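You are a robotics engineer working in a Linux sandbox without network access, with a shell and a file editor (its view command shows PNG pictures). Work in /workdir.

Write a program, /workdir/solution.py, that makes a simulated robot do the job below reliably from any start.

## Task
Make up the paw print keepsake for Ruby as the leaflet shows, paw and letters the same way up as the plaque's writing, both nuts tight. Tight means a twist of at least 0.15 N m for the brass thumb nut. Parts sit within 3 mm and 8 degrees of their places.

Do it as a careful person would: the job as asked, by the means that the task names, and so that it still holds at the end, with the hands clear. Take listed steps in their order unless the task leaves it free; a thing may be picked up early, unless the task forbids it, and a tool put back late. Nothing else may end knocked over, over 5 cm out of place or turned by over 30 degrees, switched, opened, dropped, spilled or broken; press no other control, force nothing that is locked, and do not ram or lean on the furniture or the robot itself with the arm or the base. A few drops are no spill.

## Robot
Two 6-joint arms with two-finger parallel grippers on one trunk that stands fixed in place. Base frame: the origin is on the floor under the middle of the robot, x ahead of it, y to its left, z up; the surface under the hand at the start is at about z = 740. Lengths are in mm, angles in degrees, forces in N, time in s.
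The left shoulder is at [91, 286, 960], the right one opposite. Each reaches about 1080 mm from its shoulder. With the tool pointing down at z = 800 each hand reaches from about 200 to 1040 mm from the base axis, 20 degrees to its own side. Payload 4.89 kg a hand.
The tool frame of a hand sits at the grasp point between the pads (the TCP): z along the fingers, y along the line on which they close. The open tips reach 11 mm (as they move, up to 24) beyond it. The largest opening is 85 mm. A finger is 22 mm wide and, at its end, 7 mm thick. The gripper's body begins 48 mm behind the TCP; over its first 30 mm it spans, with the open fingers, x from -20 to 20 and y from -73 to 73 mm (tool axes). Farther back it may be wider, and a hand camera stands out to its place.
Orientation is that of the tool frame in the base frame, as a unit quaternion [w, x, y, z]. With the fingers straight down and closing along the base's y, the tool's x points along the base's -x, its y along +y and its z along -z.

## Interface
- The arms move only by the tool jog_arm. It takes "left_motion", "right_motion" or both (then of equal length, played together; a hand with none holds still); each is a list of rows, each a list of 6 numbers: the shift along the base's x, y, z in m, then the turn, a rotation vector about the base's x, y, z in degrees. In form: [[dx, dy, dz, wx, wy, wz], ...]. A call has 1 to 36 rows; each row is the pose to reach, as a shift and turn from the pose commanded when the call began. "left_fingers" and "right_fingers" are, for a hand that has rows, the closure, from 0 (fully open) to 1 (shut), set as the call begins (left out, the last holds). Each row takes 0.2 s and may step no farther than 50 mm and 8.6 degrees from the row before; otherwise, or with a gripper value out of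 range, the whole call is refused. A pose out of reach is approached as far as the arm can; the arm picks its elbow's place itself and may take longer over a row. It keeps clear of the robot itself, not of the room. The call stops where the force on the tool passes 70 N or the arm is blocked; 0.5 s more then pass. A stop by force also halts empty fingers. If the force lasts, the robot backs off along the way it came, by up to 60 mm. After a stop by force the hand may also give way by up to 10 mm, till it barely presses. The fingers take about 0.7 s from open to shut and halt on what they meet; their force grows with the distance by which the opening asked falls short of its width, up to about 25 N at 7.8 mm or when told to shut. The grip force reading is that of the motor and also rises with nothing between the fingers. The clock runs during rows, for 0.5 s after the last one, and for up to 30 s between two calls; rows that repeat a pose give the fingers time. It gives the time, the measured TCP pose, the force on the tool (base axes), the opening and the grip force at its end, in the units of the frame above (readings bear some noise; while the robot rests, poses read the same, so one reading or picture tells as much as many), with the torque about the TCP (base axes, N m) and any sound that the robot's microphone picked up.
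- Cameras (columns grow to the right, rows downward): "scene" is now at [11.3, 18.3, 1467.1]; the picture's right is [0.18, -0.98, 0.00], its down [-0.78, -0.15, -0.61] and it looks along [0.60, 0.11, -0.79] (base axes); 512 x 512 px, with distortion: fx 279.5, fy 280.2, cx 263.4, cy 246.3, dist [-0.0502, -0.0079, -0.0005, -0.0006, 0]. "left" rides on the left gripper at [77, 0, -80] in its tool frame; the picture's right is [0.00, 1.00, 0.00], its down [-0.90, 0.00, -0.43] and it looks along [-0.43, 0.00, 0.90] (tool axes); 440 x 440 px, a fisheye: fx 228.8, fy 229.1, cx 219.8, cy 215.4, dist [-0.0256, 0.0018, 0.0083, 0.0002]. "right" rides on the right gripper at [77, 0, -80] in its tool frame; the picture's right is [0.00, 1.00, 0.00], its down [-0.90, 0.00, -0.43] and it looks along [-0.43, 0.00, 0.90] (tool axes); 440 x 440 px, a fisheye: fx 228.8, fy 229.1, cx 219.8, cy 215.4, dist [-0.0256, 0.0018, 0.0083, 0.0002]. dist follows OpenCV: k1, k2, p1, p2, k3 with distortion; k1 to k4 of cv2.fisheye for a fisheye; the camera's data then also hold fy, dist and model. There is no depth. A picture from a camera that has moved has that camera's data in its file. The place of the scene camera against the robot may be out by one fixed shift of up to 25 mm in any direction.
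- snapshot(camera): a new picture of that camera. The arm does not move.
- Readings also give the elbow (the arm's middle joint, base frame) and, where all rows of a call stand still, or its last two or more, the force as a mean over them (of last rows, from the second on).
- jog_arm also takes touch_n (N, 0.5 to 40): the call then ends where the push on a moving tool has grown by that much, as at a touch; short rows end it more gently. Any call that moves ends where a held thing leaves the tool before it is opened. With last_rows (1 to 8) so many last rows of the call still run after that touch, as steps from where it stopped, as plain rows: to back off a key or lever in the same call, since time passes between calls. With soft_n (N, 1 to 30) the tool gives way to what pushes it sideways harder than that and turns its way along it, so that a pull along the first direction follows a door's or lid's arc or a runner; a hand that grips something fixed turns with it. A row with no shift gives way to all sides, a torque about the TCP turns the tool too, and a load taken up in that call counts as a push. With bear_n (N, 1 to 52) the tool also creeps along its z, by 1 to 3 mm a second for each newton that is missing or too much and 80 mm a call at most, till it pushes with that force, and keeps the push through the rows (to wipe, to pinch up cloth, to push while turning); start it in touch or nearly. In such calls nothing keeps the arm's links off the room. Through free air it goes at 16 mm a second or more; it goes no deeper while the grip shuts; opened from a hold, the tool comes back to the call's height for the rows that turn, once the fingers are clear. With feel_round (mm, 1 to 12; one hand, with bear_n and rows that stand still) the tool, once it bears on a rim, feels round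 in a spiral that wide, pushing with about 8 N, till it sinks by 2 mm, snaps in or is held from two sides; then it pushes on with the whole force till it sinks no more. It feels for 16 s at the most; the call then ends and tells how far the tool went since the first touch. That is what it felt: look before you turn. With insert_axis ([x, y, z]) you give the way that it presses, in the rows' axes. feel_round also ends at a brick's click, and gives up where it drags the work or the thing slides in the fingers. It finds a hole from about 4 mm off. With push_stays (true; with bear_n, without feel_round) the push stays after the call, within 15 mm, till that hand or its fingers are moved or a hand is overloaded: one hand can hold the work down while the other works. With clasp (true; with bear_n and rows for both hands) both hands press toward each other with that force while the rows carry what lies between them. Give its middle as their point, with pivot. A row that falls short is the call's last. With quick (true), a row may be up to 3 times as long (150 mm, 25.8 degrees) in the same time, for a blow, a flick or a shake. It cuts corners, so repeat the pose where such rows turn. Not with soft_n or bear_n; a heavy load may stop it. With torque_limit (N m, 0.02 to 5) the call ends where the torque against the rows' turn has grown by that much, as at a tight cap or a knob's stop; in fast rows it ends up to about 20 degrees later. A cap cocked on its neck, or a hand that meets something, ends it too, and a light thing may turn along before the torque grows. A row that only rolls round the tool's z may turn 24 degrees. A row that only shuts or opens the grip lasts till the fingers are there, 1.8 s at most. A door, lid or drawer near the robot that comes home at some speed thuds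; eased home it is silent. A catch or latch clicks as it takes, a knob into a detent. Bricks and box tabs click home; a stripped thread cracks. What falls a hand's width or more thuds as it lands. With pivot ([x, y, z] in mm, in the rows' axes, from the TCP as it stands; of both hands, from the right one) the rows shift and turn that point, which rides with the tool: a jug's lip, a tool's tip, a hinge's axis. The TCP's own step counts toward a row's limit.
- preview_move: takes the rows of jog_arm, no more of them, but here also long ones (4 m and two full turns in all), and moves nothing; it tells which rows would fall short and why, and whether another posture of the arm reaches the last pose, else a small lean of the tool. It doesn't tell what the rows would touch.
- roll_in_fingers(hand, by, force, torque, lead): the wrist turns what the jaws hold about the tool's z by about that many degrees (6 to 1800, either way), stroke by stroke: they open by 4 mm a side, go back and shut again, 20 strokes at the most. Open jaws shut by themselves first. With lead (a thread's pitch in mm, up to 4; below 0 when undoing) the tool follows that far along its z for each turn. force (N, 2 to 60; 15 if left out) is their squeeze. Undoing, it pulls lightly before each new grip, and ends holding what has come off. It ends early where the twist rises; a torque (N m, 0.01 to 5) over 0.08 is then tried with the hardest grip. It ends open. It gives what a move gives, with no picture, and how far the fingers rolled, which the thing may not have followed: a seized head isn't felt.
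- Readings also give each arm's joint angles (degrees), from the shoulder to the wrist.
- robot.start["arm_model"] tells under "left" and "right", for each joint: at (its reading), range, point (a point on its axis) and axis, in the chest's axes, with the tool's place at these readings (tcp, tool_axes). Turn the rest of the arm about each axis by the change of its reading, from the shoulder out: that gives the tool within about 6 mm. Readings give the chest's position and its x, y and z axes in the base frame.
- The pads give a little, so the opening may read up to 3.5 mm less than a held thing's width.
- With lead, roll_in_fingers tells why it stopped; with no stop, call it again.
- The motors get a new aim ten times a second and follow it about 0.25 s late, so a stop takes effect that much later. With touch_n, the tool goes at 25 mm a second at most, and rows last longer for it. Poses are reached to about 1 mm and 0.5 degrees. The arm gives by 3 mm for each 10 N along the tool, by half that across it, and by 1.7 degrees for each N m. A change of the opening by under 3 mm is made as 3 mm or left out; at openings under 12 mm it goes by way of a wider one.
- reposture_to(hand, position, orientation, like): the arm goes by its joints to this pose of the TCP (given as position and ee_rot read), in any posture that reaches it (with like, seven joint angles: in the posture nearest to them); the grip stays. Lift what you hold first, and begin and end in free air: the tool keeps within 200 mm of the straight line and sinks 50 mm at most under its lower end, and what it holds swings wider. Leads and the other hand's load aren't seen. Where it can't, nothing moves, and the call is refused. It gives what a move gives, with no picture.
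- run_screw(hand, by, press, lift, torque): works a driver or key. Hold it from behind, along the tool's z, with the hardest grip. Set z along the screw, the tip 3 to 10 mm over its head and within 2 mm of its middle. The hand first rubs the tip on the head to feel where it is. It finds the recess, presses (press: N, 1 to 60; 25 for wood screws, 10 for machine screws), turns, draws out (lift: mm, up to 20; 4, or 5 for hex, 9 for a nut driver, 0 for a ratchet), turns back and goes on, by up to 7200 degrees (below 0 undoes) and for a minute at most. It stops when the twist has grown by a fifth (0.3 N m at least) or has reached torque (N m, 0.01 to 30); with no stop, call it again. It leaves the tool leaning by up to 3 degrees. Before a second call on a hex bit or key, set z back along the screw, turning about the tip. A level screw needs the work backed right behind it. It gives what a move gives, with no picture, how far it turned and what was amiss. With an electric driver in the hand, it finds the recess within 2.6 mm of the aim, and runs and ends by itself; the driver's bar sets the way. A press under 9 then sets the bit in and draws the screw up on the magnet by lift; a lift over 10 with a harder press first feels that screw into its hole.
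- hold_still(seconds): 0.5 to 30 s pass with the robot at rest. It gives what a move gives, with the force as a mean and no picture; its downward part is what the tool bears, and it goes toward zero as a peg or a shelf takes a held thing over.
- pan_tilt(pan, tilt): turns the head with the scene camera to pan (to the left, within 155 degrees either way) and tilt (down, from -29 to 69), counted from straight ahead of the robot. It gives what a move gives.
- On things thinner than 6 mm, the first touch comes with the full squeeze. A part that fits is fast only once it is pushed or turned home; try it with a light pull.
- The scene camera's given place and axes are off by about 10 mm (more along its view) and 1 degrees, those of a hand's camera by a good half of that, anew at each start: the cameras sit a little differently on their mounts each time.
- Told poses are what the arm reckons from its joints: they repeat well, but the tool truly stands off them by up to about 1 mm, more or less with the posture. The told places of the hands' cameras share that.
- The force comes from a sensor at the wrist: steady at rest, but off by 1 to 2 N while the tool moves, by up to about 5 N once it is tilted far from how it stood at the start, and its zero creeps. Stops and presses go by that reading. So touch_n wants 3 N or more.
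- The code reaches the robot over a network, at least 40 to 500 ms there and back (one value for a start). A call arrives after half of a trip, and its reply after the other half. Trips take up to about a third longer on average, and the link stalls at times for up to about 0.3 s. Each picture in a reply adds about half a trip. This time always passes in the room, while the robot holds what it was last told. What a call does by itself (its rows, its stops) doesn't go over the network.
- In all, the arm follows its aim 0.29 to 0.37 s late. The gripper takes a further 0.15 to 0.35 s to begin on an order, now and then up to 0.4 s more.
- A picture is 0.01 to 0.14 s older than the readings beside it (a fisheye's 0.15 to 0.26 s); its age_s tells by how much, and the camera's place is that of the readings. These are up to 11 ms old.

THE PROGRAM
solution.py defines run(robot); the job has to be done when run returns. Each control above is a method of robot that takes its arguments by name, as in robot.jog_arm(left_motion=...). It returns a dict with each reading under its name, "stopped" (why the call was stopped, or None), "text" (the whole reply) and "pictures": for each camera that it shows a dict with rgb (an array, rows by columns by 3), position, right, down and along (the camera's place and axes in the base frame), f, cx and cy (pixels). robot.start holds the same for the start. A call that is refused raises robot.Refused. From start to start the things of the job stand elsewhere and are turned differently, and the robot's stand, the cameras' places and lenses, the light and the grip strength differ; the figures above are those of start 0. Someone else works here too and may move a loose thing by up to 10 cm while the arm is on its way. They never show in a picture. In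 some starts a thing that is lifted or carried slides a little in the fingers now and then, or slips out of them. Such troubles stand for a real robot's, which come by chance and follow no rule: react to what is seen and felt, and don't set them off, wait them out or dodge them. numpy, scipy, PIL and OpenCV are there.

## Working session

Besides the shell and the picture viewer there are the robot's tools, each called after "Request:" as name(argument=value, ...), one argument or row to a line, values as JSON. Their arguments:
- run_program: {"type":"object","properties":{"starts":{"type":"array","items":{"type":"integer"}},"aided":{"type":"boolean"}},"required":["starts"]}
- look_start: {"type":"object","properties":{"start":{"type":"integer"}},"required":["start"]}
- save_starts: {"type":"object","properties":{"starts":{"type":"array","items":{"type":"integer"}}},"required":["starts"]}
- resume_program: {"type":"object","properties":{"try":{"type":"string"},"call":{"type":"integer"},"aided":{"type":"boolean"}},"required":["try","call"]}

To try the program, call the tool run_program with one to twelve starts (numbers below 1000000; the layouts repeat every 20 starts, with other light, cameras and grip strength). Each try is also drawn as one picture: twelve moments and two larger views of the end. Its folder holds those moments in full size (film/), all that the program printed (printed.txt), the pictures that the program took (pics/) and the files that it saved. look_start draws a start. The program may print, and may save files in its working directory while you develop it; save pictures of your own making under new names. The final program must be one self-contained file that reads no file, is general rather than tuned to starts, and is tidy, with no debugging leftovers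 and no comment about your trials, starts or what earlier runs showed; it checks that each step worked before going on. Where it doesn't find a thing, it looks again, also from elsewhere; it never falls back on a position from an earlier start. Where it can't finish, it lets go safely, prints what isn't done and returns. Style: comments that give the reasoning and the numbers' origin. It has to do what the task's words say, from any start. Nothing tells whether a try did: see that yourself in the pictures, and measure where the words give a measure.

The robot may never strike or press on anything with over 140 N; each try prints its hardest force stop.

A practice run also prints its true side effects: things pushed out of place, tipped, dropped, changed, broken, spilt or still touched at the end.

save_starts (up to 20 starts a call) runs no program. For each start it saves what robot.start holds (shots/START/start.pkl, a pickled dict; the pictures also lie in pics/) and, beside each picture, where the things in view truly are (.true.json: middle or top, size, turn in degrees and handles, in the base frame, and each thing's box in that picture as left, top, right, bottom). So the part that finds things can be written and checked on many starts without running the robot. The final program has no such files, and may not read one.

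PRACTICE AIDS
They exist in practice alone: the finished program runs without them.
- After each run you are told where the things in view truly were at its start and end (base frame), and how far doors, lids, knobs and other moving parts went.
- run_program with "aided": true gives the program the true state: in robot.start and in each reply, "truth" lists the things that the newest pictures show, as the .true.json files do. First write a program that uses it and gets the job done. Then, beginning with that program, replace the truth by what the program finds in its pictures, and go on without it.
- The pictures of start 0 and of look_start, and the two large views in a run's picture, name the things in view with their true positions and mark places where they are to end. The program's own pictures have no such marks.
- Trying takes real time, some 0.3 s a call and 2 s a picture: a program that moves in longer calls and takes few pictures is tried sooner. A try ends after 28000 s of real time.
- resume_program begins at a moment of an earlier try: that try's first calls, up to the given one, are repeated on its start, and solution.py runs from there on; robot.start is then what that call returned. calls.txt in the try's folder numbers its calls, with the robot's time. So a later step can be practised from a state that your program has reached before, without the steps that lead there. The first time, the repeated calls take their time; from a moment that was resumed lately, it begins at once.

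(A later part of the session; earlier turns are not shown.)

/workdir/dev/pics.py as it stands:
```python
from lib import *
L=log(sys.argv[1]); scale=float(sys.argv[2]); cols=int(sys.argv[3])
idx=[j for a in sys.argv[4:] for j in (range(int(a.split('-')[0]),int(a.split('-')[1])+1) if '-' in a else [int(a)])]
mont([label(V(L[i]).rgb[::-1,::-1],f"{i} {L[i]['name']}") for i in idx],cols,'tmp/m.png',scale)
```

Request:
run_program(
  starts=[308,311,313,318,300,319,303,301,302,304,305,306],
  aided=true,
)

```text
start 308: the program ran to its end; ended at 1629 s after 749 calls; force stops 0; side effects: none; picture: runs/037_start308/film.png
truly, at the start (base frame, mm): oak plaque middle [890.0, 58.0, 767.0], turned -9.0 degrees; paw cast middle [960.0, 484.0, 752.0], turned -92.0 degrees; red letter block middle [842.0, 388.0, 753.0], turned -84.0 degrees; yellow letter block middle [851.0, 510.0, 753.0], turned -98.0 degrees; green letter block middle [952.0, 386.0, 753.0], turned -102.0 degrees; blue letter block middle [874.0, 447.0, 753.0], turned -87.0 degrees; acrylic pane middle [951.0, -194.0, 758.0], turned -97.0 degrees; spacer sleeve middle [856.0, -87.0, 752.0], turned -97.0 degrees; spacer sleeve middle [849.0, -147.0, 752.0], turned -97.0 degrees; brass thumb nut middle [841.0, -211.0, 751.0], turned -97.0 degrees; brass thumb nut middle [834.0, -273.0, 751.0], turned -97.0 degrees; keepsake parts tray middle [889.0, -187.0, 747.0], turned -97.0 degrees
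truly, at the end (base frame, mm): oak plaque middle [596.0, 78.0, 767.0], turned -96.0 degrees; paw cast middle [603.0, 144.0, 761.0], turned -95.0 degrees; red letter block middle [597.0, 89.0, 762.0], turned -96.0 degrees; yellow letter block middle [594.0, 58.0, 762.0], turned -96.0 degrees; green letter block middle [591.0, 27.0, 762.0], turned -96.0 degrees; blue letter block middle [588.0, -4.0, 762.0], turned -96.0 degrees; acrylic pane middle [596.0, 78.0, 780.0], turned -95.0 degrees; spacer sleeve middle [585.0, -36.0, 768.0], turned 77.0 degrees; spacer sleeve middle [607.0, 192.0, 768.0], turned -108.0 degrees; brass thumb nut middle [585.0, -36.0, 791.0], turned -134.0 degrees; brass thumb nut middle [607.0, 191.0, 791.0], turned -162.0 degrees; teal t-shirt middle [734.0, 746.0, 786.0], its own corners (two of the hem, then the upper outer ends) [[691.0, 647.0, 742.0], [710.0, 680.0, 741.0], [774.0, 649.0, 770.0], [760.0, 650.0, 744.0]], the middle of its top edge [756.0, 805.0, 819.0], 13% lying open
Try 1 of 12: the pane does not show in its seat.
Try 2 of 12: the pane is not to be seen.
Try 3 of 12: the pane does not show in its seat.
Try 4 of 12: the pane does not show in its seat.
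Try 5 of 12: the pane is not to be seen.
Try 6 of 12: the pane does not show in its seat.
Try 7 of 12: the pane is not to be seen.
Try 8 of 12: the pane is not to be seen.
The right nut holds 0.21 N m.
The left nut holds 0.20 N m.
The keepsake is made up and both nuts are tight.

start 311: the program ran to its end; ended at 1194 s after 552 calls; force stops 0; side effects: none; picture: runs/037_start311/film.png
truly, at the start (base frame, mm): oak plaque middle [827.0, 243.0, 767.0], turned -27.0 degrees; paw cast middle [959.0, 516.0, 752.0], turned -92.0 degrees; red letter block middle [841.0, 419.0, 753.0], turned -84.0 degrees; yellow letter block middle [850.0, 541.0, 753.0], turned -98.0 degrees; green letter block middle [951.0, 418.0, 753.0], turned -102.0 degrees; blue letter block middle [873.0, 478.0, 753.0], turned -87.0 degrees; acrylic pane middle [949.0, -86.0, 758.0], turned -89.0 degrees; spacer sleeve middle [840.0, 8.0, 752.0], turned -89.0 degrees; spacer sleeve middle [841.0, -52.0, 752.0], turned -89.0 degrees; brass thumb nut middle [842.0, -117.0, 751.0], turned -89.0 degrees; brass thumb nut middle [843.0, -179.0, 751.0], turned -89.0 degrees
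truly, at the end (base frame, mm): oak plaque middle [615.0, 75.0, 767.0], turned -91.0 degrees; paw cast middle [616.0, 141.0, 761.0], turned -92.0 degrees; red letter block middle [616.0, 87.0, 762.0], turned -91.0 degrees; yellow letter block middle [615.0, 55.0, 762.0], turned -91.0 degrees; green letter block middle [614.0, 24.0, 762.0], turned -91.0 degrees; blue letter block middle [613.0, -7.0, 762.0], turned -91.0 degrees; acrylic pane middle [615.0, 75.0, 780.0], turned -91.0 degrees; spacer sleeve middle [613.0, -39.0, 768.0], turned 103.0 degrees; spacer sleeve middle [617.0, 189.0, 768.0], turned -90.0 degrees; brass thumb nut middle [612.0, -39.0, 791.0], turned -122.0 degrees; brass thumb nut middle [617.0, 189.0, 791.0], turned -119.0 degrees; teal t-shirt middle [734.0, 796.0, 786.0], its own corners (two of the hem, then the upper outer ends) [[691.0, 697.0, 742.0], [710.0, 730.0, 741.0], [774.0, 699.0, 770.0], [760.0, 700.0, 744.0]], the middle of its top edge [756.0, 855.0, 819.0], 13% lying open
The right nut holds 0.21 N m.
The left nut holds 0.21 N m.
The keepsake is made up and both nuts are tight.

start 313: the program ran to its end; ended at 1047 s after 484 calls; force stops 0; side effects: none; picture: runs/037_start313/film.png
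truly, at the start (base frame, mm): oak plaque middle [884.0, 10.0, 767.0], turned 119.0 degrees; paw cast middle [905.0, 320.0, 752.0], turned -90.0 degrees; red letter block middle [790.0, 220.0, 753.0], turned -82.0 degrees; yellow letter block middle [795.0, 342.0, 753.0], turned -96.0 degrees; green letter block middle [900.0, 222.0, 753.0], turned -100.0 degrees; blue letter block middle [820.0, 280.0, 753.0], turned -85.0 degrees; acrylic pane middle [907.0, -330.0, 758.0], turned -99.0 degrees; spacer sleeve middle [816.0, -220.0, 752.0], turned -99.0 degrees; spacer sleeve middle [807.0, -279.0, 752.0], turned -99.0 degrees; brass thumb nut middle [797.0, -344.0, 751.0], turned -99.0 degrees; brass thumb nut middle [788.0, -405.0, 751.0], turned -99.0 degrees; keepsake parts tray middle [846.0, -321.0, 747.0], turned -99.0 degrees
truly, at the end (base frame, mm): oak plaque middle [569.0, -30.0, 767.0], turned -90.0 degrees; paw cast middle [569.0, 35.0, 761.0], turned -90.0 degrees; red letter block middle [570.0, -19.0, 762.0], turned -91.0 degrees; yellow letter block middle [569.0, -50.0, 762.0], turned -90.0 degrees; green letter block middle [569.0, -80.0, 762.0], turned -90.0 degrees; blue letter block middle [569.0, -112.0, 762.0], turned -90.0 degrees; acrylic pane middle [569.0, -31.0, 780.0], turned -90.0 degrees; spacer sleeve middle [569.0, -144.0, 768.0], turned 80.0 degrees; spacer sleeve middle [570.0, 84.0, 768.0], turned -100.0 degrees; brass thumb nut middle [566.0, -280.0, 762.0], turned 81.0 degrees; brass thumb nut middle [567.0, -282.0, 747.0], turned 77.0 degrees; teal t-shirt middle [684.0, 596.0, 786.0], its own corners (two of the hem, then the upper outer ends) [[641.0, 497.0, 742.0], [660.0, 530.0, 741.0], [724.0, 499.0, 770.0],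 [710.0, 500.0, 744.0]], the middle of its top edge [706.0, 655.0, 819.0], 13% lying open
Try 1 of 12: the letter R has to be set down for a better grip.
Try 1 of 12: the thumb nut did not meet the pane as it should.
Try 2 of 12: the thumb nut has to be set down for a better grip.
Try 3 of 12: the thumb nut is not where it was seen.
Try 4 of 12: the thumb nut is not where it was seen.
Try 5 of 12: the thumb nut is not where it was seen.
Try 6 of 12: the thumb nut is not where it was seen.
Try 7 of 12: the thumb nut is not where it was seen.
Try 8 of 12: the thumb nut is not where it was seen.
Try 9 of 12: the thumb nut is not where it was seen.
Try 10 of 12: the thumb nut is not where it was seen.
Try 11 of 12: the thumb nut is not where it was seen.
Try 12 of 12: the thumb nut is not where it was seen.
Not finished: 12 tries at one step failed.

start 318: the program ran to its end; ended at 1438 s after 623 calls; force stops 0; side effects: none; picture: runs/037_start318/film.png
truly, at the start (base frame, mm): oak plaque middle [877.0, 110.0, 767.0], turned -17.0 degrees; paw cast middle [956.0, 362.0, 752.0], turned -90.0 degrees; red letter block middle [841.0, 261.0, 753.0], turned -82.0 degrees; yellow letter block middle [846.0, 383.0, 753.0], turned -96.0 degrees; green letter block middle [951.0, 264.0, 753.0], turned -100.0 degrees; blue letter block middle [871.0, 321.0, 753.0], turned -85.0 degrees; acrylic pane middle [963.0, -251.0, 758.0], turned -85.0 degrees; spacer sleeve middle [849.0, -165.0, 752.0], turned -85.0 degrees; spacer sleeve middle [854.0, -225.0, 752.0], turned -85.0 degrees; brass thumb nut middle [859.0, -290.0, 751.0], turned -85.0 degrees; brass thumb nut middle [864.0, -352.0, 751.0], turned -85.0 degrees; keepsake parts tray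 middle [901.0, -256.0, 747.0], turned -85.0 degrees; teal t-shirt middle [734.0, 646.0, 786.0], its own corners (two of the hem, then the upper outer ends) [[691.0, 547.0, 742.0], [710.0, 580.0, 741.0], [774.0, 549.0, 770.0], [760.0, 550.0, 744.0]], the middle of its top edge [756.0, 705.0, 819.0], 13% lying open
truly, at the end (base frame, mm): oak plaque middle [632.0, 40.0, 767.0], turned -93.0 degrees; paw cast middle [636.0, 106.0, 761.0], turned -93.0 degrees; red letter block middle [633.0, 52.0, 762.0], turned -93.0 degrees; yellow letter block middle [632.0, 21.0, 762.0], turned -93.0 degrees; green letter block middle [630.0, -10.0, 762.0], turned -93.0 degrees; blue letter block middle [628.0, -41.0, 762.0], turned -93.0 degrees; acrylic pane middle [632.0, 40.0, 780.0], turned -93.0 degrees; spacer sleeve middle [626.0, -73.0, 768.0], turned 108.0 degrees; spacer sleeve middle [639.0, 154.0, 768.0], turned -88.0 degrees; brass thumb nut middle [626.0, -74.0, 791.0], turned -131.0 degrees; brass thumb nut middle [638.0, 154.0, 791.0], turned -170.0 degrees; teal t-shirt middle [734.0, 646.0, 786.0], its own corners (two of the hem, then the upper outer ends) [[691.0, 547.0, 742.0], [710.0, 580.0, 741.0], [774.0, 549.0, 770.0], [760.0, 550.0, 744.0]], the middle of its top edge [756.0, 705.0, 819.0], 13% lying open
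Try 1 of 12: the letter B has to be set down for a better grip.
Try 1 of 12: the right hand was stopped in row 7 (right hand): the held thing left the tool; the commanded pose is now the measured one.
The right nut holds 0.23 N m.
The left nut holds 0.23 N m.
The keepsake is made up and both nuts are tight.

start 300: the program ran to its end; ended at 1184 s after 539 calls; force stops 0; side effects: none; picture: runs/037_start300/film.png
truly, at the start (base frame, mm): oak plaque middle [848.0, 162.0, 767.0], turned -7.0 degrees; paw cast middle [905.0, 520.0, 752.0], turned -90.0 degrees; red letter block middle [790.0, 420.0, 753.0], turned -82.0 degrees; yellow letter block middle [795.0, 542.0, 753.0], turned -96.0 degrees; green letter block middle [900.0, 422.0, 753.0], turned -100.0 degrees; blue letter block middle [820.0, 480.0, 753.0], turned -85.0 degrees; acrylic pane middle [901.0, -121.0, 758.0], turned -89.0 degrees; spacer sleeve middle [793.0, -27.0, 752.0], turned -89.0 degrees; spacer sleeve middle [794.0, -87.0, 752.0], turned -89.0 degrees; brass thumb nut middle [794.0, -152.0, 751.0], turned -89.0 degrees; brass thumb nut middle [795.0, -214.0, 751.0], turned -89.0 degrees; keepsake parts tray middle [850.0, 480.0, 746.0], turned -90.0 degrees
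truly, at the end (base frame, mm): oak plaque middle [508.0, -78.0, 767.0], turned 116.0 degrees; paw cast middle [538.0, -137.0, 761.0], turned 117.0 degrees; red letter block middle [513.0, -89.0, 762.0], turned 116.0 degrees; yellow letter block middle [499.0, -61.0, 762.0], turned 116.0 degrees; green letter block middle [485.0, -33.0, 762.0], turned 116.0 degrees; blue letter block middle [472.0, -5.0, 762.0], turned 116.0 degrees; acrylic pane middle [508.0, -78.0, 780.0], turned 117.0 degrees; spacer sleeve middle [457.0, 24.0, 768.0], turned -63.0 degrees; spacer sleeve middle [559.0, -181.0, 768.0], turned 118.0 degrees; brass thumb nut middle [457.0, 24.0, 792.0], turned 5.0 degrees; brass thumb nut middle [559.0, -180.0, 791.0], turned 108.0 degrees; teal t-shirt middle [684.0, 796.0, 786.0], its own corners (two of the hem, then the upper outer ends) [[641.0, 697.0, 742.0], [660.0, 730.0, 741.0], [724.0, 699.0, 770.0], [710.0, 700.0, 744.0]], the middle of its top edge [706.0, 855.0, 819.0], 13% lying open
Try 1 of 12: the letter B is not where it was seen.
Try 1 of 12: the thumb nut does not draw tight.
Try 2 of 12: the thumb nut has to be set down for a better grip.
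Try 3 of 12: the thumb nut is not where it was seen.
Try 4 of 12: the thumb nut is not where it was seen.
Try 5 of 12: the thumb nut has to be set down for a better grip.
Try 6 of 12: the thumb nut is not where it was seen.
Try 7 of 12: the thumb nut is not where it was seen.
Try 8 of 12: the thumb nut is not where it was seen.
Try 9 of 12: the thumb nut is not where it was seen.
Try 10 of 12: the thumb nut is not where it was seen.
Try 11 of 12: the thumb nut is not where it was seen.
Try 12 of 12: the thumb nut is not where it was seen.
Not finished: 12 tries at one step failed.

start 319: the program ran to its end; ended at 1217 s after 549 calls; force stops 0; side effects: none; picture: runs/037_start319/film.png
truly, at the start (base frame, mm): oak plaque middle [843.0, 128.0, 767.0], turned -23.0 degrees; paw cast middle [905.0, 420.0, 752.0], turned -90.0 degrees; red letter block middle [790.0, 320.0, 753.0], turned -82.0 degrees; yellow letter block middle [795.0, 442.0, 753.0], turned -96.0 degrees; green letter block middle [900.0, 322.0, 753.0], turned -100.0 degrees; blue letter block middle [820.0, 380.0, 753.0], turned -85.0 degrees; acrylic pane middle [908.0, -206.0, 758.0], turned -84.0 degrees; spacer sleeve middle [791.0, -123.0, 752.0], turned -84.0 degrees; spacer sleeve middle [798.0, -183.0, 752.0], turned -84.0 degrees; brass thumb nut middle [805.0, -247.0, 751.0], turned -84.0 degrees; brass thumb nut middle [811.0, -309.0, 751.0], turned -84.0 degrees; keepsake parts tray middle [846.0, -213.0, 747.0], turned -84.0 degrees
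truly, at the end (base frame, mm): oak plaque middle [548.0, 70.0, 767.0], turned -95.0 degrees; paw cast middle [553.0, 135.0, 761.0], turned -94.0 degrees; red letter block middle [549.0, 81.0, 762.0], turned -95.0 degrees; yellow letter block middle [547.0, 50.0, 762.0], turned -95.0 degrees; green letter block middle [544.0, 19.0, 762.0], turned -95.0 degrees; blue letter block middle [542.0, -12.0, 762.0], turned -95.0 degrees; acrylic pane middle [548.0, 69.0, 780.0], turned -94.0 degrees; spacer sleeve middle [538.0, -43.0, 768.0], turned 99.0 degrees; spacer sleeve middle [557.0, 184.0, 768.0], turned -88.0 degrees; brass thumb nut middle [539.0, -44.0, 791.0], turned -119.0 degrees; brass thumb nut middle [557.0, 183.0, 791.0], turned -148.0 degrees; teal t-shirt middle [684.0, 696.0, 786.0], its own corners (two of the hem, then the upper outer ends) [[641.0, 597.0, 742.0], [660.0, 630.0, 741.0], [724.0, 599.0, 770.0], [710.0, 600.0, 744.0]], the middle of its top edge [706.0, 755.0, 819.0], 13% lying open
Try 1 of 12: the letter U is not where it was seen.
The right nut holds 0.21 N m.
The left nut holds 0.25 N m.
The keepsake is made up and both nuts are tight.

start 303: the program ran to its end; ended at 1464 s after 620 calls; force stops 0; side effects: none; picture: runs/037_start303/film.png
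truly, at the start (base frame, mm): oak plaque middle [876.0, 138.0, 767.0], turned -7.0 degrees; paw cast middle [955.0, 470.0, 752.0], turned -90.0 degrees; red letter block middle [840.0, 370.0, 753.0], turned -82.0 degrees; yellow letter block middle [845.0, 492.0, 753.0], turned -96.0 degrees; green letter block middle [950.0, 372.0, 753.0], turned -100.0 degrees; blue letter block middle [870.0, 430.0, 753.0], turned -85.0 degrees; acrylic pane middle [960.0, -139.0, 758.0], turned -87.0 degrees; spacer sleeve middle [849.0, -49.0, 752.0], turned -87.0 degrees; spacer sleeve middle [852.0, -109.0, 752.0], turned -87.0 degrees; brass thumb nut middle [855.0, -174.0, 751.0], turned -87.0 degrees; brass thumb nut middle [858.0, -236.0, 751.0], turned -87.0 degrees
truly, at the end (base frame, mm): oak plaque middle [617.0, 72.0, 767.0], turned -85.0 degrees; paw cast middle [612.0, 139.0, 761.0], turned -85.0 degrees; red letter block middle [617.0, 84.0, 762.0], turned -85.0 degrees; yellow letter block middle [619.0, 53.0, 762.0], turned -85.0 degrees; green letter block middle [622.0, 22.0, 762.0], turned -85.0 degrees; blue letter block middle [624.0, -9.0, 762.0], turned -85.0 degrees; acrylic pane middle [617.0, 72.0, 780.0], turned -85.0 degrees; spacer sleeve middle [627.0, -41.0, 768.0], turned 98.0 degrees; spacer sleeve middle [608.0, 187.0, 768.0], turned -82.0 degrees; brass thumb nut middle [626.0, -41.0, 791.0], turned -111.0 degrees; brass thumb nut middle [608.0, 186.0, 791.0], turned -141.0 degrees; teal t-shirt middle [734.0, 746.0, 786.0], its own corners (two of the hem, then the upper outer ends) [[691.0, 648.0, 742.0], [710.0, 680.0, 741.0], [774.0, 650.0, 770.0], [759.0, 650.0, 744.0]], the middle of its top edge [755.0, 805.0, 819.0], 13%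 lying open
Try 1 of 12: the paw cast is not where it was seen.
Try 2 of 12: the paw cast has to be set down for a better grip.
The right nut holds 0.21 N m.
The left nut holds 0.26 N m.
The keepsake is made up and both nuts are tight.

start 301: the program ran to its end; ended at 1314 s after 564 calls; force stops 0; side effects: none; picture: runs/037_start301/film.png
truly, at the start (base frame, mm): oak plaque middle [826.0, 102.0, 767.0], turned -87.0 degrees; paw cast middle [905.0, 420.0, 752.0], turned -90.0 degrees; red letter block middle [790.0, 320.0, 753.0], turned -82.0 degrees; yellow letter block middle [795.0, 442.0, 753.0], turned -96.0 degrees; green letter block middle [900.0, 322.0, 753.0], turned -100.0 degrees; blue letter block middle [820.0, 380.0, 753.0], turned -85.0 degrees; acrylic pane middle [909.0, -241.0, 758.0], turned -88.0 degrees; spacer sleeve middle [799.0, -151.0, 752.0], turned -88.0 degrees; spacer sleeve middle [801.0, -211.0, 752.0], turned -88.0 degrees; brass thumb nut middle [804.0, -276.0, 751.0], turned -88.0 degrees; brass thumb nut middle [806.0, -337.0, 751.0], turned -88.0 degrees; keepsake parts tray middle [850.0, 380.0, 746.0], turned -90.0 degrees; keepsake parts tray middle [847.0, -244.0, 747.0], turned -88.0 degrees; teal t-shirt middle [684.0, 696.0, 786.0], its own corners (two of the hem, then the upper outer ends) [[641.0, 597.0, 742.0], [660.0, 630.0, 741.0], [724.0, 599.0, 770.0], [710.0, 600.0, 744.0]], the middle of its top edge [706.0, 755.0, 819.0], 13% lying open
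truly, at the end (base frame, mm): oak plaque middle [549.0, 65.0, 767.0], turned -87.0 degrees; paw cast middle [545.0, 131.0, 761.0], turned -86.0 degrees; red letter block middle [549.0, 77.0, 762.0], turned -87.0 degrees; yellow letter block middle [551.0, 46.0, 762.0], turned -87.0 degrees; green letter block middle [552.0, 15.0, 762.0], turned -87.0 degrees; blue letter block middle [554.0, -16.0, 762.0], turned -87.0 degrees; acrylic pane middle [550.0, 65.0, 780.0], turned -87.0 degrees; spacer sleeve middle [555.0, -49.0, 768.0], turned 95.0 degrees; spacer sleeve middle [544.0, 179.0, 768.0], turned -85.0 degrees; brass thumb nut middle [555.0, -49.0, 791.0], turned -115.0 degrees; brass thumb nut middle [544.0, 179.0, 791.0], turned -116.0 degrees; teal t-shirt middle [684.0, 696.0, 786.0], its own corners (two of the hem, then the upper outer ends) [[641.0, 597.0, 742.0], [660.0, 630.0, 741.0], [724.0, 599.0, 770.0], [710.0, 600.0, 744.0]], the middle of its top edge [706.0, 755.0, 819.0], 13% lying open
Try 1 of 12: the letter R is not where it was seen.
The right nut holds 0.18 N m.
The left nut holds 0.22 N m.
The keepsake is made up and both nuts are tight.

start 302: the program ran to its end; ended at 1397 s after 553 calls; force stops 0; side effects: none; picture: runs/037_start302/film.png
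truly, at the start (base frame, mm): oak plaque middle [779.0, 113.0, 767.0], turned -165.0 degrees; paw cast middle [905.0, 420.0, 752.0], turned -90.0 degrees; red letter block middle [790.0, 320.0, 753.0], turned -82.0 degrees; yellow letter block middle [795.0, 442.0, 753.0], turned -96.0 degrees; green letter block middle [900.0, 322.0, 753.0], turned -100.0 degrees; blue letter block middle [820.0, 380.0, 753.0], turned -85.0 degrees; acrylic pane middle [911.0, -217.0, 758.0], turned -85.0 degrees; spacer sleeve middle [795.0, -132.0, 752.0], turned -85.0 degrees; spacer sleeve middle [801.0, -192.0, 752.0], turned -85.0 degrees; brass thumb nut middle [807.0, -257.0, 751.0], turned -85.0 degrees; brass thumb nut middle [813.0, -319.0, 751.0], turned -85.0 degrees; keepsake parts tray middle [849.0, -223.0, 747.0], turned -85.0 degrees
truly, at the end (base frame, mm): oak plaque middle [550.0, 72.0, 767.0], turned -94.0 degrees; paw cast middle [555.0, 138.0, 761.0], turned -94.0 degrees; red letter block middle [552.0, 83.0, 762.0], turned -94.0 degrees; yellow letter block middle [549.0, 52.0, 762.0], turned -94.0 degrees; green letter block middle [547.0, 21.0, 762.0], turned -94.0 degrees; blue letter block middle [545.0, -9.0, 762.0], turned -94.0 degrees; acrylic pane middle [550.0, 71.0, 780.0], turned -94.0 degrees; spacer sleeve middle [542.0, -42.0, 768.0], turned 91.0 degrees; spacer sleeve middle [559.0, 186.0, 768.0], turned -89.0 degrees; brass thumb nut middle [559.0, 186.0, 791.0], turned -164.0 degrees; brass thumb nut middle [542.0, -42.0, 791.0], turned -117.0 degrees; teal t-shirt middle [684.0, 696.0, 786.0], its own corners (two of the hem, then the upper outer ends) [[641.0, 597.0, 742.0], [660.0, 630.0, 741.0], [724.0, 599.0, 770.0], [710.0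, 600.0, 744.0]], the middle of its top edge [706.0, 755.0, 819.0], 13% lying open
The right nut holds 0.20 N m.
The left nut holds 0.20 N m.
The keepsake is made up and both nuts are tight.

start 304: the program ran to its end; ended at 1343 s after 542 calls; force stops 0; side effects: none; picture: runs/037_start304/film.png
truly, at the start (base frame, mm): oak plaque middle [806.0, 120.0, 767.0], turned -13.0 degrees; paw cast middle [905.0, 420.0, 752.0], turned -90.0 degrees; red letter block middle [790.0, 320.0, 753.0], turned -82.0 degrees; yellow letter block middle [795.0, 442.0, 753.0], turned -96.0 degrees; green letter block middle [900.0, 322.0, 753.0], turned -100.0 degrees; blue letter block middle [820.0, 380.0, 753.0], turned -85.0 degrees; acrylic pane middle [920.0, -202.0, 758.0], turned -89.0 degrees; spacer sleeve middle [811.0, -109.0, 752.0], turned -89.0 degrees; spacer sleeve middle [812.0, -169.0, 752.0], turned -89.0 degrees; brass thumb nut middle [814.0, -234.0, 751.0], turned -89.0 degrees; brass thumb nut middle [815.0, -296.0, 751.0], turned -89.0 degrees; keepsake parts tray middle [858.0, -203.0, 747.0], turned -89.0 degrees; keepsake parts tray middle [850.0, 380.0, 746.0], turned -90.0 degrees
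truly, at the end (base frame, mm): oak plaque middle [585.0, 72.0, 767.0], turned -94.0 degrees; paw cast middle [589.0, 138.0, 761.0], turned -93.0 degrees; red letter block middle [587.0, 83.0, 762.0], turned -94.0 degrees; yellow letter block middle [585.0, 52.0, 762.0], turned -94.0 degrees; green letter block middle [583.0, 21.0, 762.0], turned -94.0 degrees; blue letter block middle [581.0, -10.0, 762.0], turned -94.0 degrees; acrylic pane middle [586.0, 71.0, 780.0], turned -93.0 degrees; spacer sleeve middle [579.0, -42.0, 768.0], turned 87.0 degrees; spacer sleeve middle [593.0, 185.0, 768.0], turned -92.0 degrees; brass thumb nut middle [578.0, -42.0, 791.0], turned -123.0 degrees; brass thumb nut middle [592.0, 186.0, 791.0], turned -150.0 degrees; teal t-shirt middle [684.0, 696.0, 786.0], its own corners (two of the hem, then the upper outer ends) [[641.0, 597.0, 742.0], [660.0, 630.0, 741.0], [724.0, 599.0, 770.0], [710.0, 600.0, 744.0]], the middle of its top edge [706.0, 755.0, 819.0], 13% lying open
Try 1 of 12: the letter R is not where it was seen.
The right nut holds 0.18 N m.
The left nut holds 0.23 N m.
The keepsake is made up and both nuts are tight.

start 305: the program ran to its end; ended at 775 s after 440 calls; force stops 0; side effects: none; picture: runs/037_start305/film.png
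truly, at the start (base frame, mm): oak plaque middle [905.0, 58.0, 767.0], turned 97.0 degrees; paw cast middle [956.0, 372.0, 752.0], turned -89.0 degrees; red letter block middle [842.0, 270.0, 753.0], turned -81.0 degrees; yellow letter block middle [846.0, 392.0, 753.0], turned -95.0 degrees; green letter block middle [952.0, 274.0, 753.0], turned -99.0 degrees; blue letter block middle [872.0, 331.0, 753.0], turned -84.0 degrees; acrylic pane middle [955.0, -290.0, 758.0], turned -98.0 degrees; spacer sleeve middle [862.0, -181.0, 752.0], turned -98.0 degrees; spacer sleeve middle [854.0, -241.0, 752.0], turned -98.0 degrees; brass thumb nut middle [845.0, -305.0, 751.0], turned -98.0 degrees; brass thumb nut middle [836.0, -366.0, 751.0], turned -98.0 degrees
truly, at the end (base frame, mm): oak plaque middle [611.0, 25.0, 767.0], turned -90.0 degrees; paw cast middle [611.0, 91.0, 761.0], turned -89.0 degrees; red letter block middle [612.0, 37.0, 762.0], turned -91.0 degrees; yellow letter block middle [612.0, 6.0, 762.0], turned -90.0 degrees; green letter block middle [611.0, -26.0, 762.0], turned -90.0 degrees; blue letter block middle [612.0, -57.0, 762.0], turned -90.0 degrees; acrylic pane middle [955.0, -290.0, 758.0], turned -98.0 degrees; spacer sleeve middle [591.0, -98.0, 767.0], turned -158.0 degrees; spacer sleeve middle [611.0, 139.0, 768.0], turned -98.0 degrees; brass thumb nut middle [845.0, -305.0, 751.0], turned -98.0 degrees; brass thumb nut middle [836.0, -366.0, 751.0], turned -98.0 degrees; teal t-shirt middle [734.0, 646.0, 786.0], its own corners (two of the hem, then the upper outer ends) [[691.0, 547.0, 742.0], [710.0, 580.0, 741.0], [774.0, 549.0, 770.0], [760.0, 550.0, 744.0]], the middle of its top edge [756.0, 705.0, 819.0], 13%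 lying open
Try 1 of 12: the right hand was stopped in row 6 (right hand): the held thing left the tool; the commanded pose is now the measured one.
Try 2 of 12: the spacer is not to be seen.
Try 3 of 12: the spacer is not to be seen.
Try 4 of 12: the spacer is not to be seen.
Try 5 of 12: the spacer is not to be seen.
Try 6 of 12: the spacer is not to be seen.
Try 7 of 12: the spacer is not where it was seen.
Try 8 of 12: the spacer is not to be seen.
Try 9 of 12: the spacer is not to be seen.
Try 10 of 12: the spacer is not to be seen.
Try 11 of 12: the spacer is not to be seen.
Try 12 of 12: the spacer is not to be seen.
Not finished: 12 tries at one step failed.

start 306: the program ran to its end; ended at 1243 s after 532 calls; force stops 0; side effects: none; picture: runs/037_start306/film.png
truly, at the start (base frame, mm): oak plaque middle [874.0, 54.0, 767.0], turned 155.0 degrees; paw cast middle [955.0, 420.0, 752.0], turned -90.0 degrees; red letter block middle [840.0, 320.0, 753.0], turned -82.0 degrees; yellow letter block middle [845.0, 442.0, 753.0], turned -96.0 degrees; green letter block middle [950.0, 322.0, 753.0], turned -100.0 degrees; blue letter block middle [870.0, 380.0, 753.0], turned -85.0 degrees; acrylic pane middle [957.0, -220.0, 758.0], turned -85.0 degrees; spacer sleeve middle [842.0, -135.0, 752.0], turned -85.0 degrees; spacer sleeve middle [847.0, -194.0, 752.0], turned -85.0 degrees; brass thumb nut middle [853.0, -259.0, 751.0], turned -85.0 degrees; brass thumb nut middle [858.0, -321.0, 751.0], turned -85.0 degrees; keepsake parts tray middle [895.0, -225.0, 747.0], turned -85.0 degrees; keepsake parts tray middle [900.0, 380.0, 746.0], turned -90.0 degrees
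truly, at the end (base frame, mm): oak plaque middle [605.0, 72.0, 767.0], turned -94.0 degrees; paw cast middle [609.0, 137.0, 761.0], turned -94.0 degrees; red letter block middle [607.0, 83.0, 762.0], turned -94.0 degrees; yellow letter block middle [605.0, 52.0, 762.0], turned -94.0 degrees; green letter block middle [602.0, 21.0, 762.0], turned -94.0 degrees; blue letter block middle [600.0, -10.0, 762.0], turned -94.0 degrees; acrylic pane middle [606.0, 72.0, 780.0], turned -94.0 degrees; spacer sleeve middle [598.0, -42.0, 768.0], turned 91.0 degrees; spacer sleeve middle [613.0, 186.0, 768.0], turned -88.0 degrees; brass thumb nut middle [597.0, -42.0, 791.0], turned -119.0 degrees; brass thumb nut middle [613.0, 185.0, 791.0], turned -159.0 degrees; teal t-shirt middle [734.0, 696.0, 786.0], its own corners (two of the hem, then the upper outer ends) [[691.0, 597.0, 742.0], [710.0, 630.0, 741.0], [774.0, 599.0, 770.0], [760.0, 600.0, 744.0]], the middle of its top edge [756.0, 755.0, 819.0], 13% lying open
The right nut holds 0.22 N m.
The left nut holds 0.22 N m.
The keepsake is made up and both nuts are tight.
```

```bash
cd /workdir; echo == 313; grep -vE "track|follow|tray" runs/037_start313/dbg.txt | awk '/find nut/{f=1} f' | cut -c1-190 | head -24; echo == 300;  grep -vE "follow|tray" runs/037_start300/dbg.txt | awk '/find nut/{f=1} f' | cut -c1-190 | head -24
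```

```text
== 313
[704 #76 c319] find nut [array([ 786.49, -407.24,  756.  ,    0.  ]), array([ 792.52, -344.69,  756.  ,    0.  ])]
[708 #76 c321] resync [ 0.28 -0.18 -1.96 -0.32  0.   -0.16]
[715 #78 c326] located nut [ 787.23 -407.45  759.08   90.      0.      0.  ] 0.52 90.0 0 0.0
[727 #79 c331] gripped [-0.36 -0.8  -0.3 ] 0.74 [ -0.85  -0.18 -15.17   0.    -0.     0.  ] 26.9
[738 #80 c335] hover [ 0.34 -0.51  0.   -0.   -0.    0.  ] 26.4
[745 #80 c338] PRINT Try 1 of 12: the thumb nut did not meet the pane as it should.
[780 #81 c350] find nut []
[784 #82 c352] find nut [array([ 797.77, -345.9 ,  756.  ,    0.  ])]
[794 #84 c358] located nut [ 796.65 -344.43  756.59   90.      0.      0.  ] 0.57 90.0 0 0.0
[805 #84 c362] PRINT Try 2 of 12: the thumb nut has to be set down for a better grip.
[840 #85 c374] find nut [array([ 565.97, -284.47,  756.  ,    0.  ])]
[850 #87 c380] located nut [ 565.39 -280.71  759.67   90.      0.      0.  ] 0.2 90.0 0 0.0
[850 #87 c380] PRINT Try 3 of 12: the thumb nut is not where it was seen.
[858 #88 c384] find nut []
[862 #89 c386] find nut [array([ 566.87, -283.77,  756.  ,    0.  ])]
[872 #91 c392] located nut [ 565.59 -280.78  759.49   90.      0.      0.  ] 0.2 90.0 0 0.0
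[872 #91 c392] PRINT Try 4 of 12: the thumb nut is not where it was seen.
[878 #92 c395] find nut []
[882 #93 c397] find nut [array([ 566.61, -283.33,  756.  ,    0.  ])]
[892 #95 c403] located nut [ 565.13 -280.12  758.72   90.      0.      0.  ] 0.2 90.0 0 0.0
[892 #95 c403] PRINT Try 5 of 12: the thumb nut is not where it was seen.
[899 #96 c406] find nut []
[903 #97 c408] find nut [array([ 566.62, -284.1 ,  756.  ,    0.  ])]
[913 #99 c414] located nut [ 565.34 -280.67  759.3    90.      0.      0.  ] 0.2 90.0 0 0.0
== 300
[528 #76 c293] find nut [array([ 795.54, -215.14,  756.  ,    0.  ]), array([ 796.25, -152.73,  756.  ,    0.  ])]
[535 #78 c299] located nut [ 795.72 -215.89  757.9    90.      0.      0.  ] 0.78 90.0 0 0.0
[545 #79 c304] gripped [ 0.06 -0.21 -0.16] 0.64 [ -0.49  -0.34 -15.17  -0.    -0.    -0.  ] 26.8
[552 #80 c307] track [ 0.04 -0.28 -0.03] 0.9
[552 #80 c307] hover [ 0.49  0.27  0.   -0.   -0.   -0.  ] 26.8
[560 #81 c312] gauge 1.52 [ 1.41  0.18  0.    0.   -0.   -0.  ] 0.92
[562 #82 c314] track [ 0.12 -0.02 -0.01] 0.92
[562 #82 c314] hover [ 0.15 -0.11 -0.    0.   -0.    0.  ] 26.8
[574 #82 c322] lowered [-0.51 -0.39  0.51 -0.19  0.   -0.16] [-1.3, 0.3, 2.2]
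[628 #82 c324] screw 900 0.1 [   2.19   -0.59   -1.79 -179.64   -0.02   -0.79] 900.0 41.2 None
[690 #82 c327] screw 900 0.1 [   0.69   -0.39   -1.79 -179.96    0.06   -0.22] 900.0 41.2 None
[726 #82 c330] screw 900 0.1 [   0.49   -0.29   -1.49 -134.45    0.1    -0.49] 328.0 40.5 the twist at the wrist rose to the torque asked for
[735 #83 c334] track [-0.75 -0.02 -0.25] 0.91
[735 #83 c334] seated nut [ 0.48  0.23  0.    0.   -0.    0.  ]
[741 #84 c337] find nut [array([ 795.9 , -154.32,  756.  ,    0.  ])]
[748 #86 c343] located nut [ 794.72 -153.79  758.55   90.      0.      0.  ] 0.55 90.0 0 0.0
[758 #87 c348] gripped [-0.   -0.89  0.17] 0.79 [ -1.41  -0.14 -15.17   0.    -0.     0.  ] 26.8
[768 #88 c352] track [-0.71  0.19  0.  ] 0.96
[768 #88 c352] hover [ 0.61  0.3   0.    0.   -0.   -0.  ] 26.8
[775 #89 c357] gauge 3.2 [ 2.48 -0.05 -0.01 -0.   -0.    0.  ] 0.92
[777 #90 c359] track [-0.18  0.45 -0.01] 0.93
[777 #90 c359] hover [ 0.04 -0.11  0.   -0.   -0.   -0.  ] 26.8
[789 #90 c367] lowered [-0.36  0.16 -0.23 -0.25  0.24  0.08] [0.3, 1.4, 0.0]
[851 #90 c369] screw 900 0.1 [-1.   -0.7  -1.   -0.16 -0.07 -1.05] 900.0 41.2 None
```

```bash
cd /workdir; echo == 308; grep -vE "tray|step" runs/037_start308/dbg.txt | awk '/find pane/{f=1} f' | cut -c1-170 | head -24; echo == 305;  grep -vE "follow|tray|find spacer \[\]" runs/037_start305/dbg.txt | awk '/seated spacer/{f=1} f' | cut -c1-170 | head -12; echo == 318; grep -B4 -A6 "left the tool" runs/037_start318/dbg.txt | cut -c1-170 | head -14
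```

```text
== 308
[443 #67 c252] find pane [array([ 951.79, -186.91,  762.  ,   83.39])]
[450 #69 c258] located pane [ 951.08 -193.97  761.71   83.32    0.      0.  ] 0.74 83.39 0 30.0
[460 #70 c263] gripped [-0.12 -0.24  0.1 ] 0.7 [ 29.49  -0.1  -10.75   0.06  -0.     0.  ] 58.1
[467 #71 c266] track [0.45 0.19 0.04] 0.74
[467 #71 c266] follow pane 0.97
[467 #71 c266] hover [-0.13 -0.09 -0.63 -0.09 -0.1  -0.  ] 58.1
[469 #72 c268] track [ 0.23 -0.31 -0.07] 0.78
[469 #72 c268] follow pane 0.67
[469 #72 c268] hover [ 0.26 -0.03  0.54 -0.12  0.02 -0.  ] 58.1
[484 #72 c278] lowered [-0.08  0.12  4.91  0.05 -0.08  0.16] [-1.2, -0.8, -1.7]
[501 #72 c279] felt [-1.88 -2.38  1.21 -1.33  1.46  0.1 ] [-0.4, -2.1, 4.9]
[505 #73 c282] track [-1.17 -1.37 -0.8 ] 0.69
[505 #73 c282] follow pane 0.0
[505 #73 c282] seated pane None
[505 #73 c282] PRINT Try 1 of 12: the pane does not show in its seat.
[510 #73 c284] resync [-0.26  0.95 -2.04  0.65  0.    0.49]
[514 #74 c287] find pane []
[518 #75 c289] find pane []
[523 #76 c291] find pane []
[529 #77 c293] find pane []
[534 #78 c295] find pane []
[538 #79 c297] find pane []
[543 #80 c299] find pane []
[547 #81 c301] find pane []
== 305
[427 #59 c233] seated spacer [-0.16 -0.45  0.    0.   -0.    0.  ]
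[436 #60 c237] find spacer [array([ 862.08, -179.93,  760.  ,    0.  ])]
[443 #62 c243] located spacer [ 861.66 -180.15  760.49   90.      0.      0.  ] 1.0 90.0 0 0.0
[454 #63 c248] gripped [-0.01  0.46  0.18] 0.98 [  0.42   0.08 -12.56  -0.    -0.     0.  ] 15.6
[464 #63 c251] STOP jog_arm stopped in row 6 (right hand): the held thing left the tool; the commanded pose is now the measured one
[464 #63 c251] PRINT Try 1 of 12: the right hand was stopped in row 6 (right hand): the held thing left the tool; the commanded pose is now the measured one.
[507 #72 c274] PRINT Try 2 of 12: the spacer is not to be seen.
[535 #80 c291] PRINT Try 3 of 12: the spacer is not to be seen.
[563 #88 c308] PRINT Try 4 of 12: the spacer is not to be seen.
[589 #96 c324] PRINT Try 5 of 12: the spacer is not to be seen.
[614 #104 c340] PRINT Try 6 of 12: the spacer is not to be seen.
[630 #109 c350] find spacer [array([ 902.31, -350.72,  760.  ,    0.  ])]
== 318
[508 #74 c275] step 0.07
[508 #74 c275] find pane [array([ 963.07, -250.33,  762.  ,   94.95])]
[516 #76 c281] located pane [ 962.89 -250.93  761.13   94.71    0.      0.  ] 0.62 94.95 0 30.0
[527 #77 c286] gripped [-0.72  0.09 -0.11] 0.65 [ 30.13   0.15 -10.75  -0.18  -0.    -0.  ] 58.0
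[530 #77 c287] STOP jog_arm stopped in row 7 (right hand): the held thing left the tool; the commanded pose is now the measured one
[530 #77 c287] PRINT Try 1 of 12: the right hand was stopped in row 7 (right hand): the held thing left the tool; the commanded pose is now the measured one.
[538 #78 c292] step 0.06
[538 #78 c292] find pane [array([ 963.52, -251.15,  762.  ,   95.12])]
[547 #80 c304] located pane [ 963.34 -252.25  761.93   95.27    0.      0.  ] 0.64 95.12 12 30.0
[557 #81 c309] gripped [ 0.26  0.11 -0.04] 0.64 [ 30.51  -0.01 -19.38   0.09 -12.     0.02] 58.0
[565 #82 c312] track [-0.04  0.52  0.01] 0.92
[565 #82 c312] follow pane 0.88
```

```bash
cd /workdir; grep -vE "follow|tray" runs/037_start300/dbg.txt | awk '/c369/{f=1} f' | cut -c1-190 | head -8; echo; grep -h gauge runs/0[23]*/dbg.txt | awk '{print $5}' | sort -n | tr '\n' ' '; echo; grep -h "located nut" runs/037*/dbg.txt | sed 's/\[ /[/g' | awk '{print $8,$12}' | sort -n | tr '\n' ';'; python3 dev/pics.py 037_start308 1.0 3 71 72 73; cp tmp/m.png tmp/a.png;  python3 dev/pics.py 037_start305 1.0 3 64 65 66
```

```text
[851 #90 c369] screw 900 0.1 [-1.   -0.7  -1.   -0.16 -0.07 -1.05] 900.0 41.2 None
[903 #90 c371] STOP roll_in_fingers the grip shut on nothing
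[903 #90 c371] screw 900 0.1 [ -1.1    1.1    5.6  140.68  -0.35  -1.42] 580.0 0.0 the grip shut on nothing
[909 #90 c373] resync [ 2.8   0.2   7.6  -0.16 -0.33  0.48]
[913 #90 c375] STOP roll_in_fingers the jaws are shut, and hold nothing
[913 #90 c375] screw 900 0.1 [ 1.5  -0.6   7.9   0.33  0.25 -0.4 ] 0.0 0.0 the jaws are shut, and hold nothing
[914 #90 c376] resync [ 1.1  -0.4   7.4  -0.16  0.32  0.49]
[918 #90 c378] STOP roll_in_fingers the jaws are shut, and hold nothing

-1.16 -0.38 -0.22 -0.15 0.94 1.1 1.17 1.19 1.26 1.27 1.28 1.41 1.41 1.41 1.5 1.52 1.58 1.58 1.59 1.6 1.73 1.78 1.79 1.83 1.85 1.87 1.91 1.97 1.98 2.0 2.04 2.04 2.05 2.07 2.13 2.17 2.24 2.26 2.27 2.32 2.34 2.34 2.35 2.4 2.47 2.52 2.53 2.67 2.75 2.91 2.95 2.96 3.03 3.2 3.23 
750.51 ];751.84 ];752.38 ];752.91 ];753.71 ];756. ];756. ];756. ];756. ];756.59 ];756.8 ];756.88 ];757.35 ];757.47 ];757.6 ];757.66 ];757.76 ];757.77 ];757.9 ];757.93 ];757.93 ];758.07 ];758.15 ];758.22 ];758.23 ];758.37 ];758.47 ];758.55 ];758.59 ];758.59 ];758.63 ];758.72 ];758.74 ];759.08 ];759.1 ];759.16 ];759.22 ];759.3 ];759.49 ];759.6 ];759.67 ];794.79 ];796.76 ];
```

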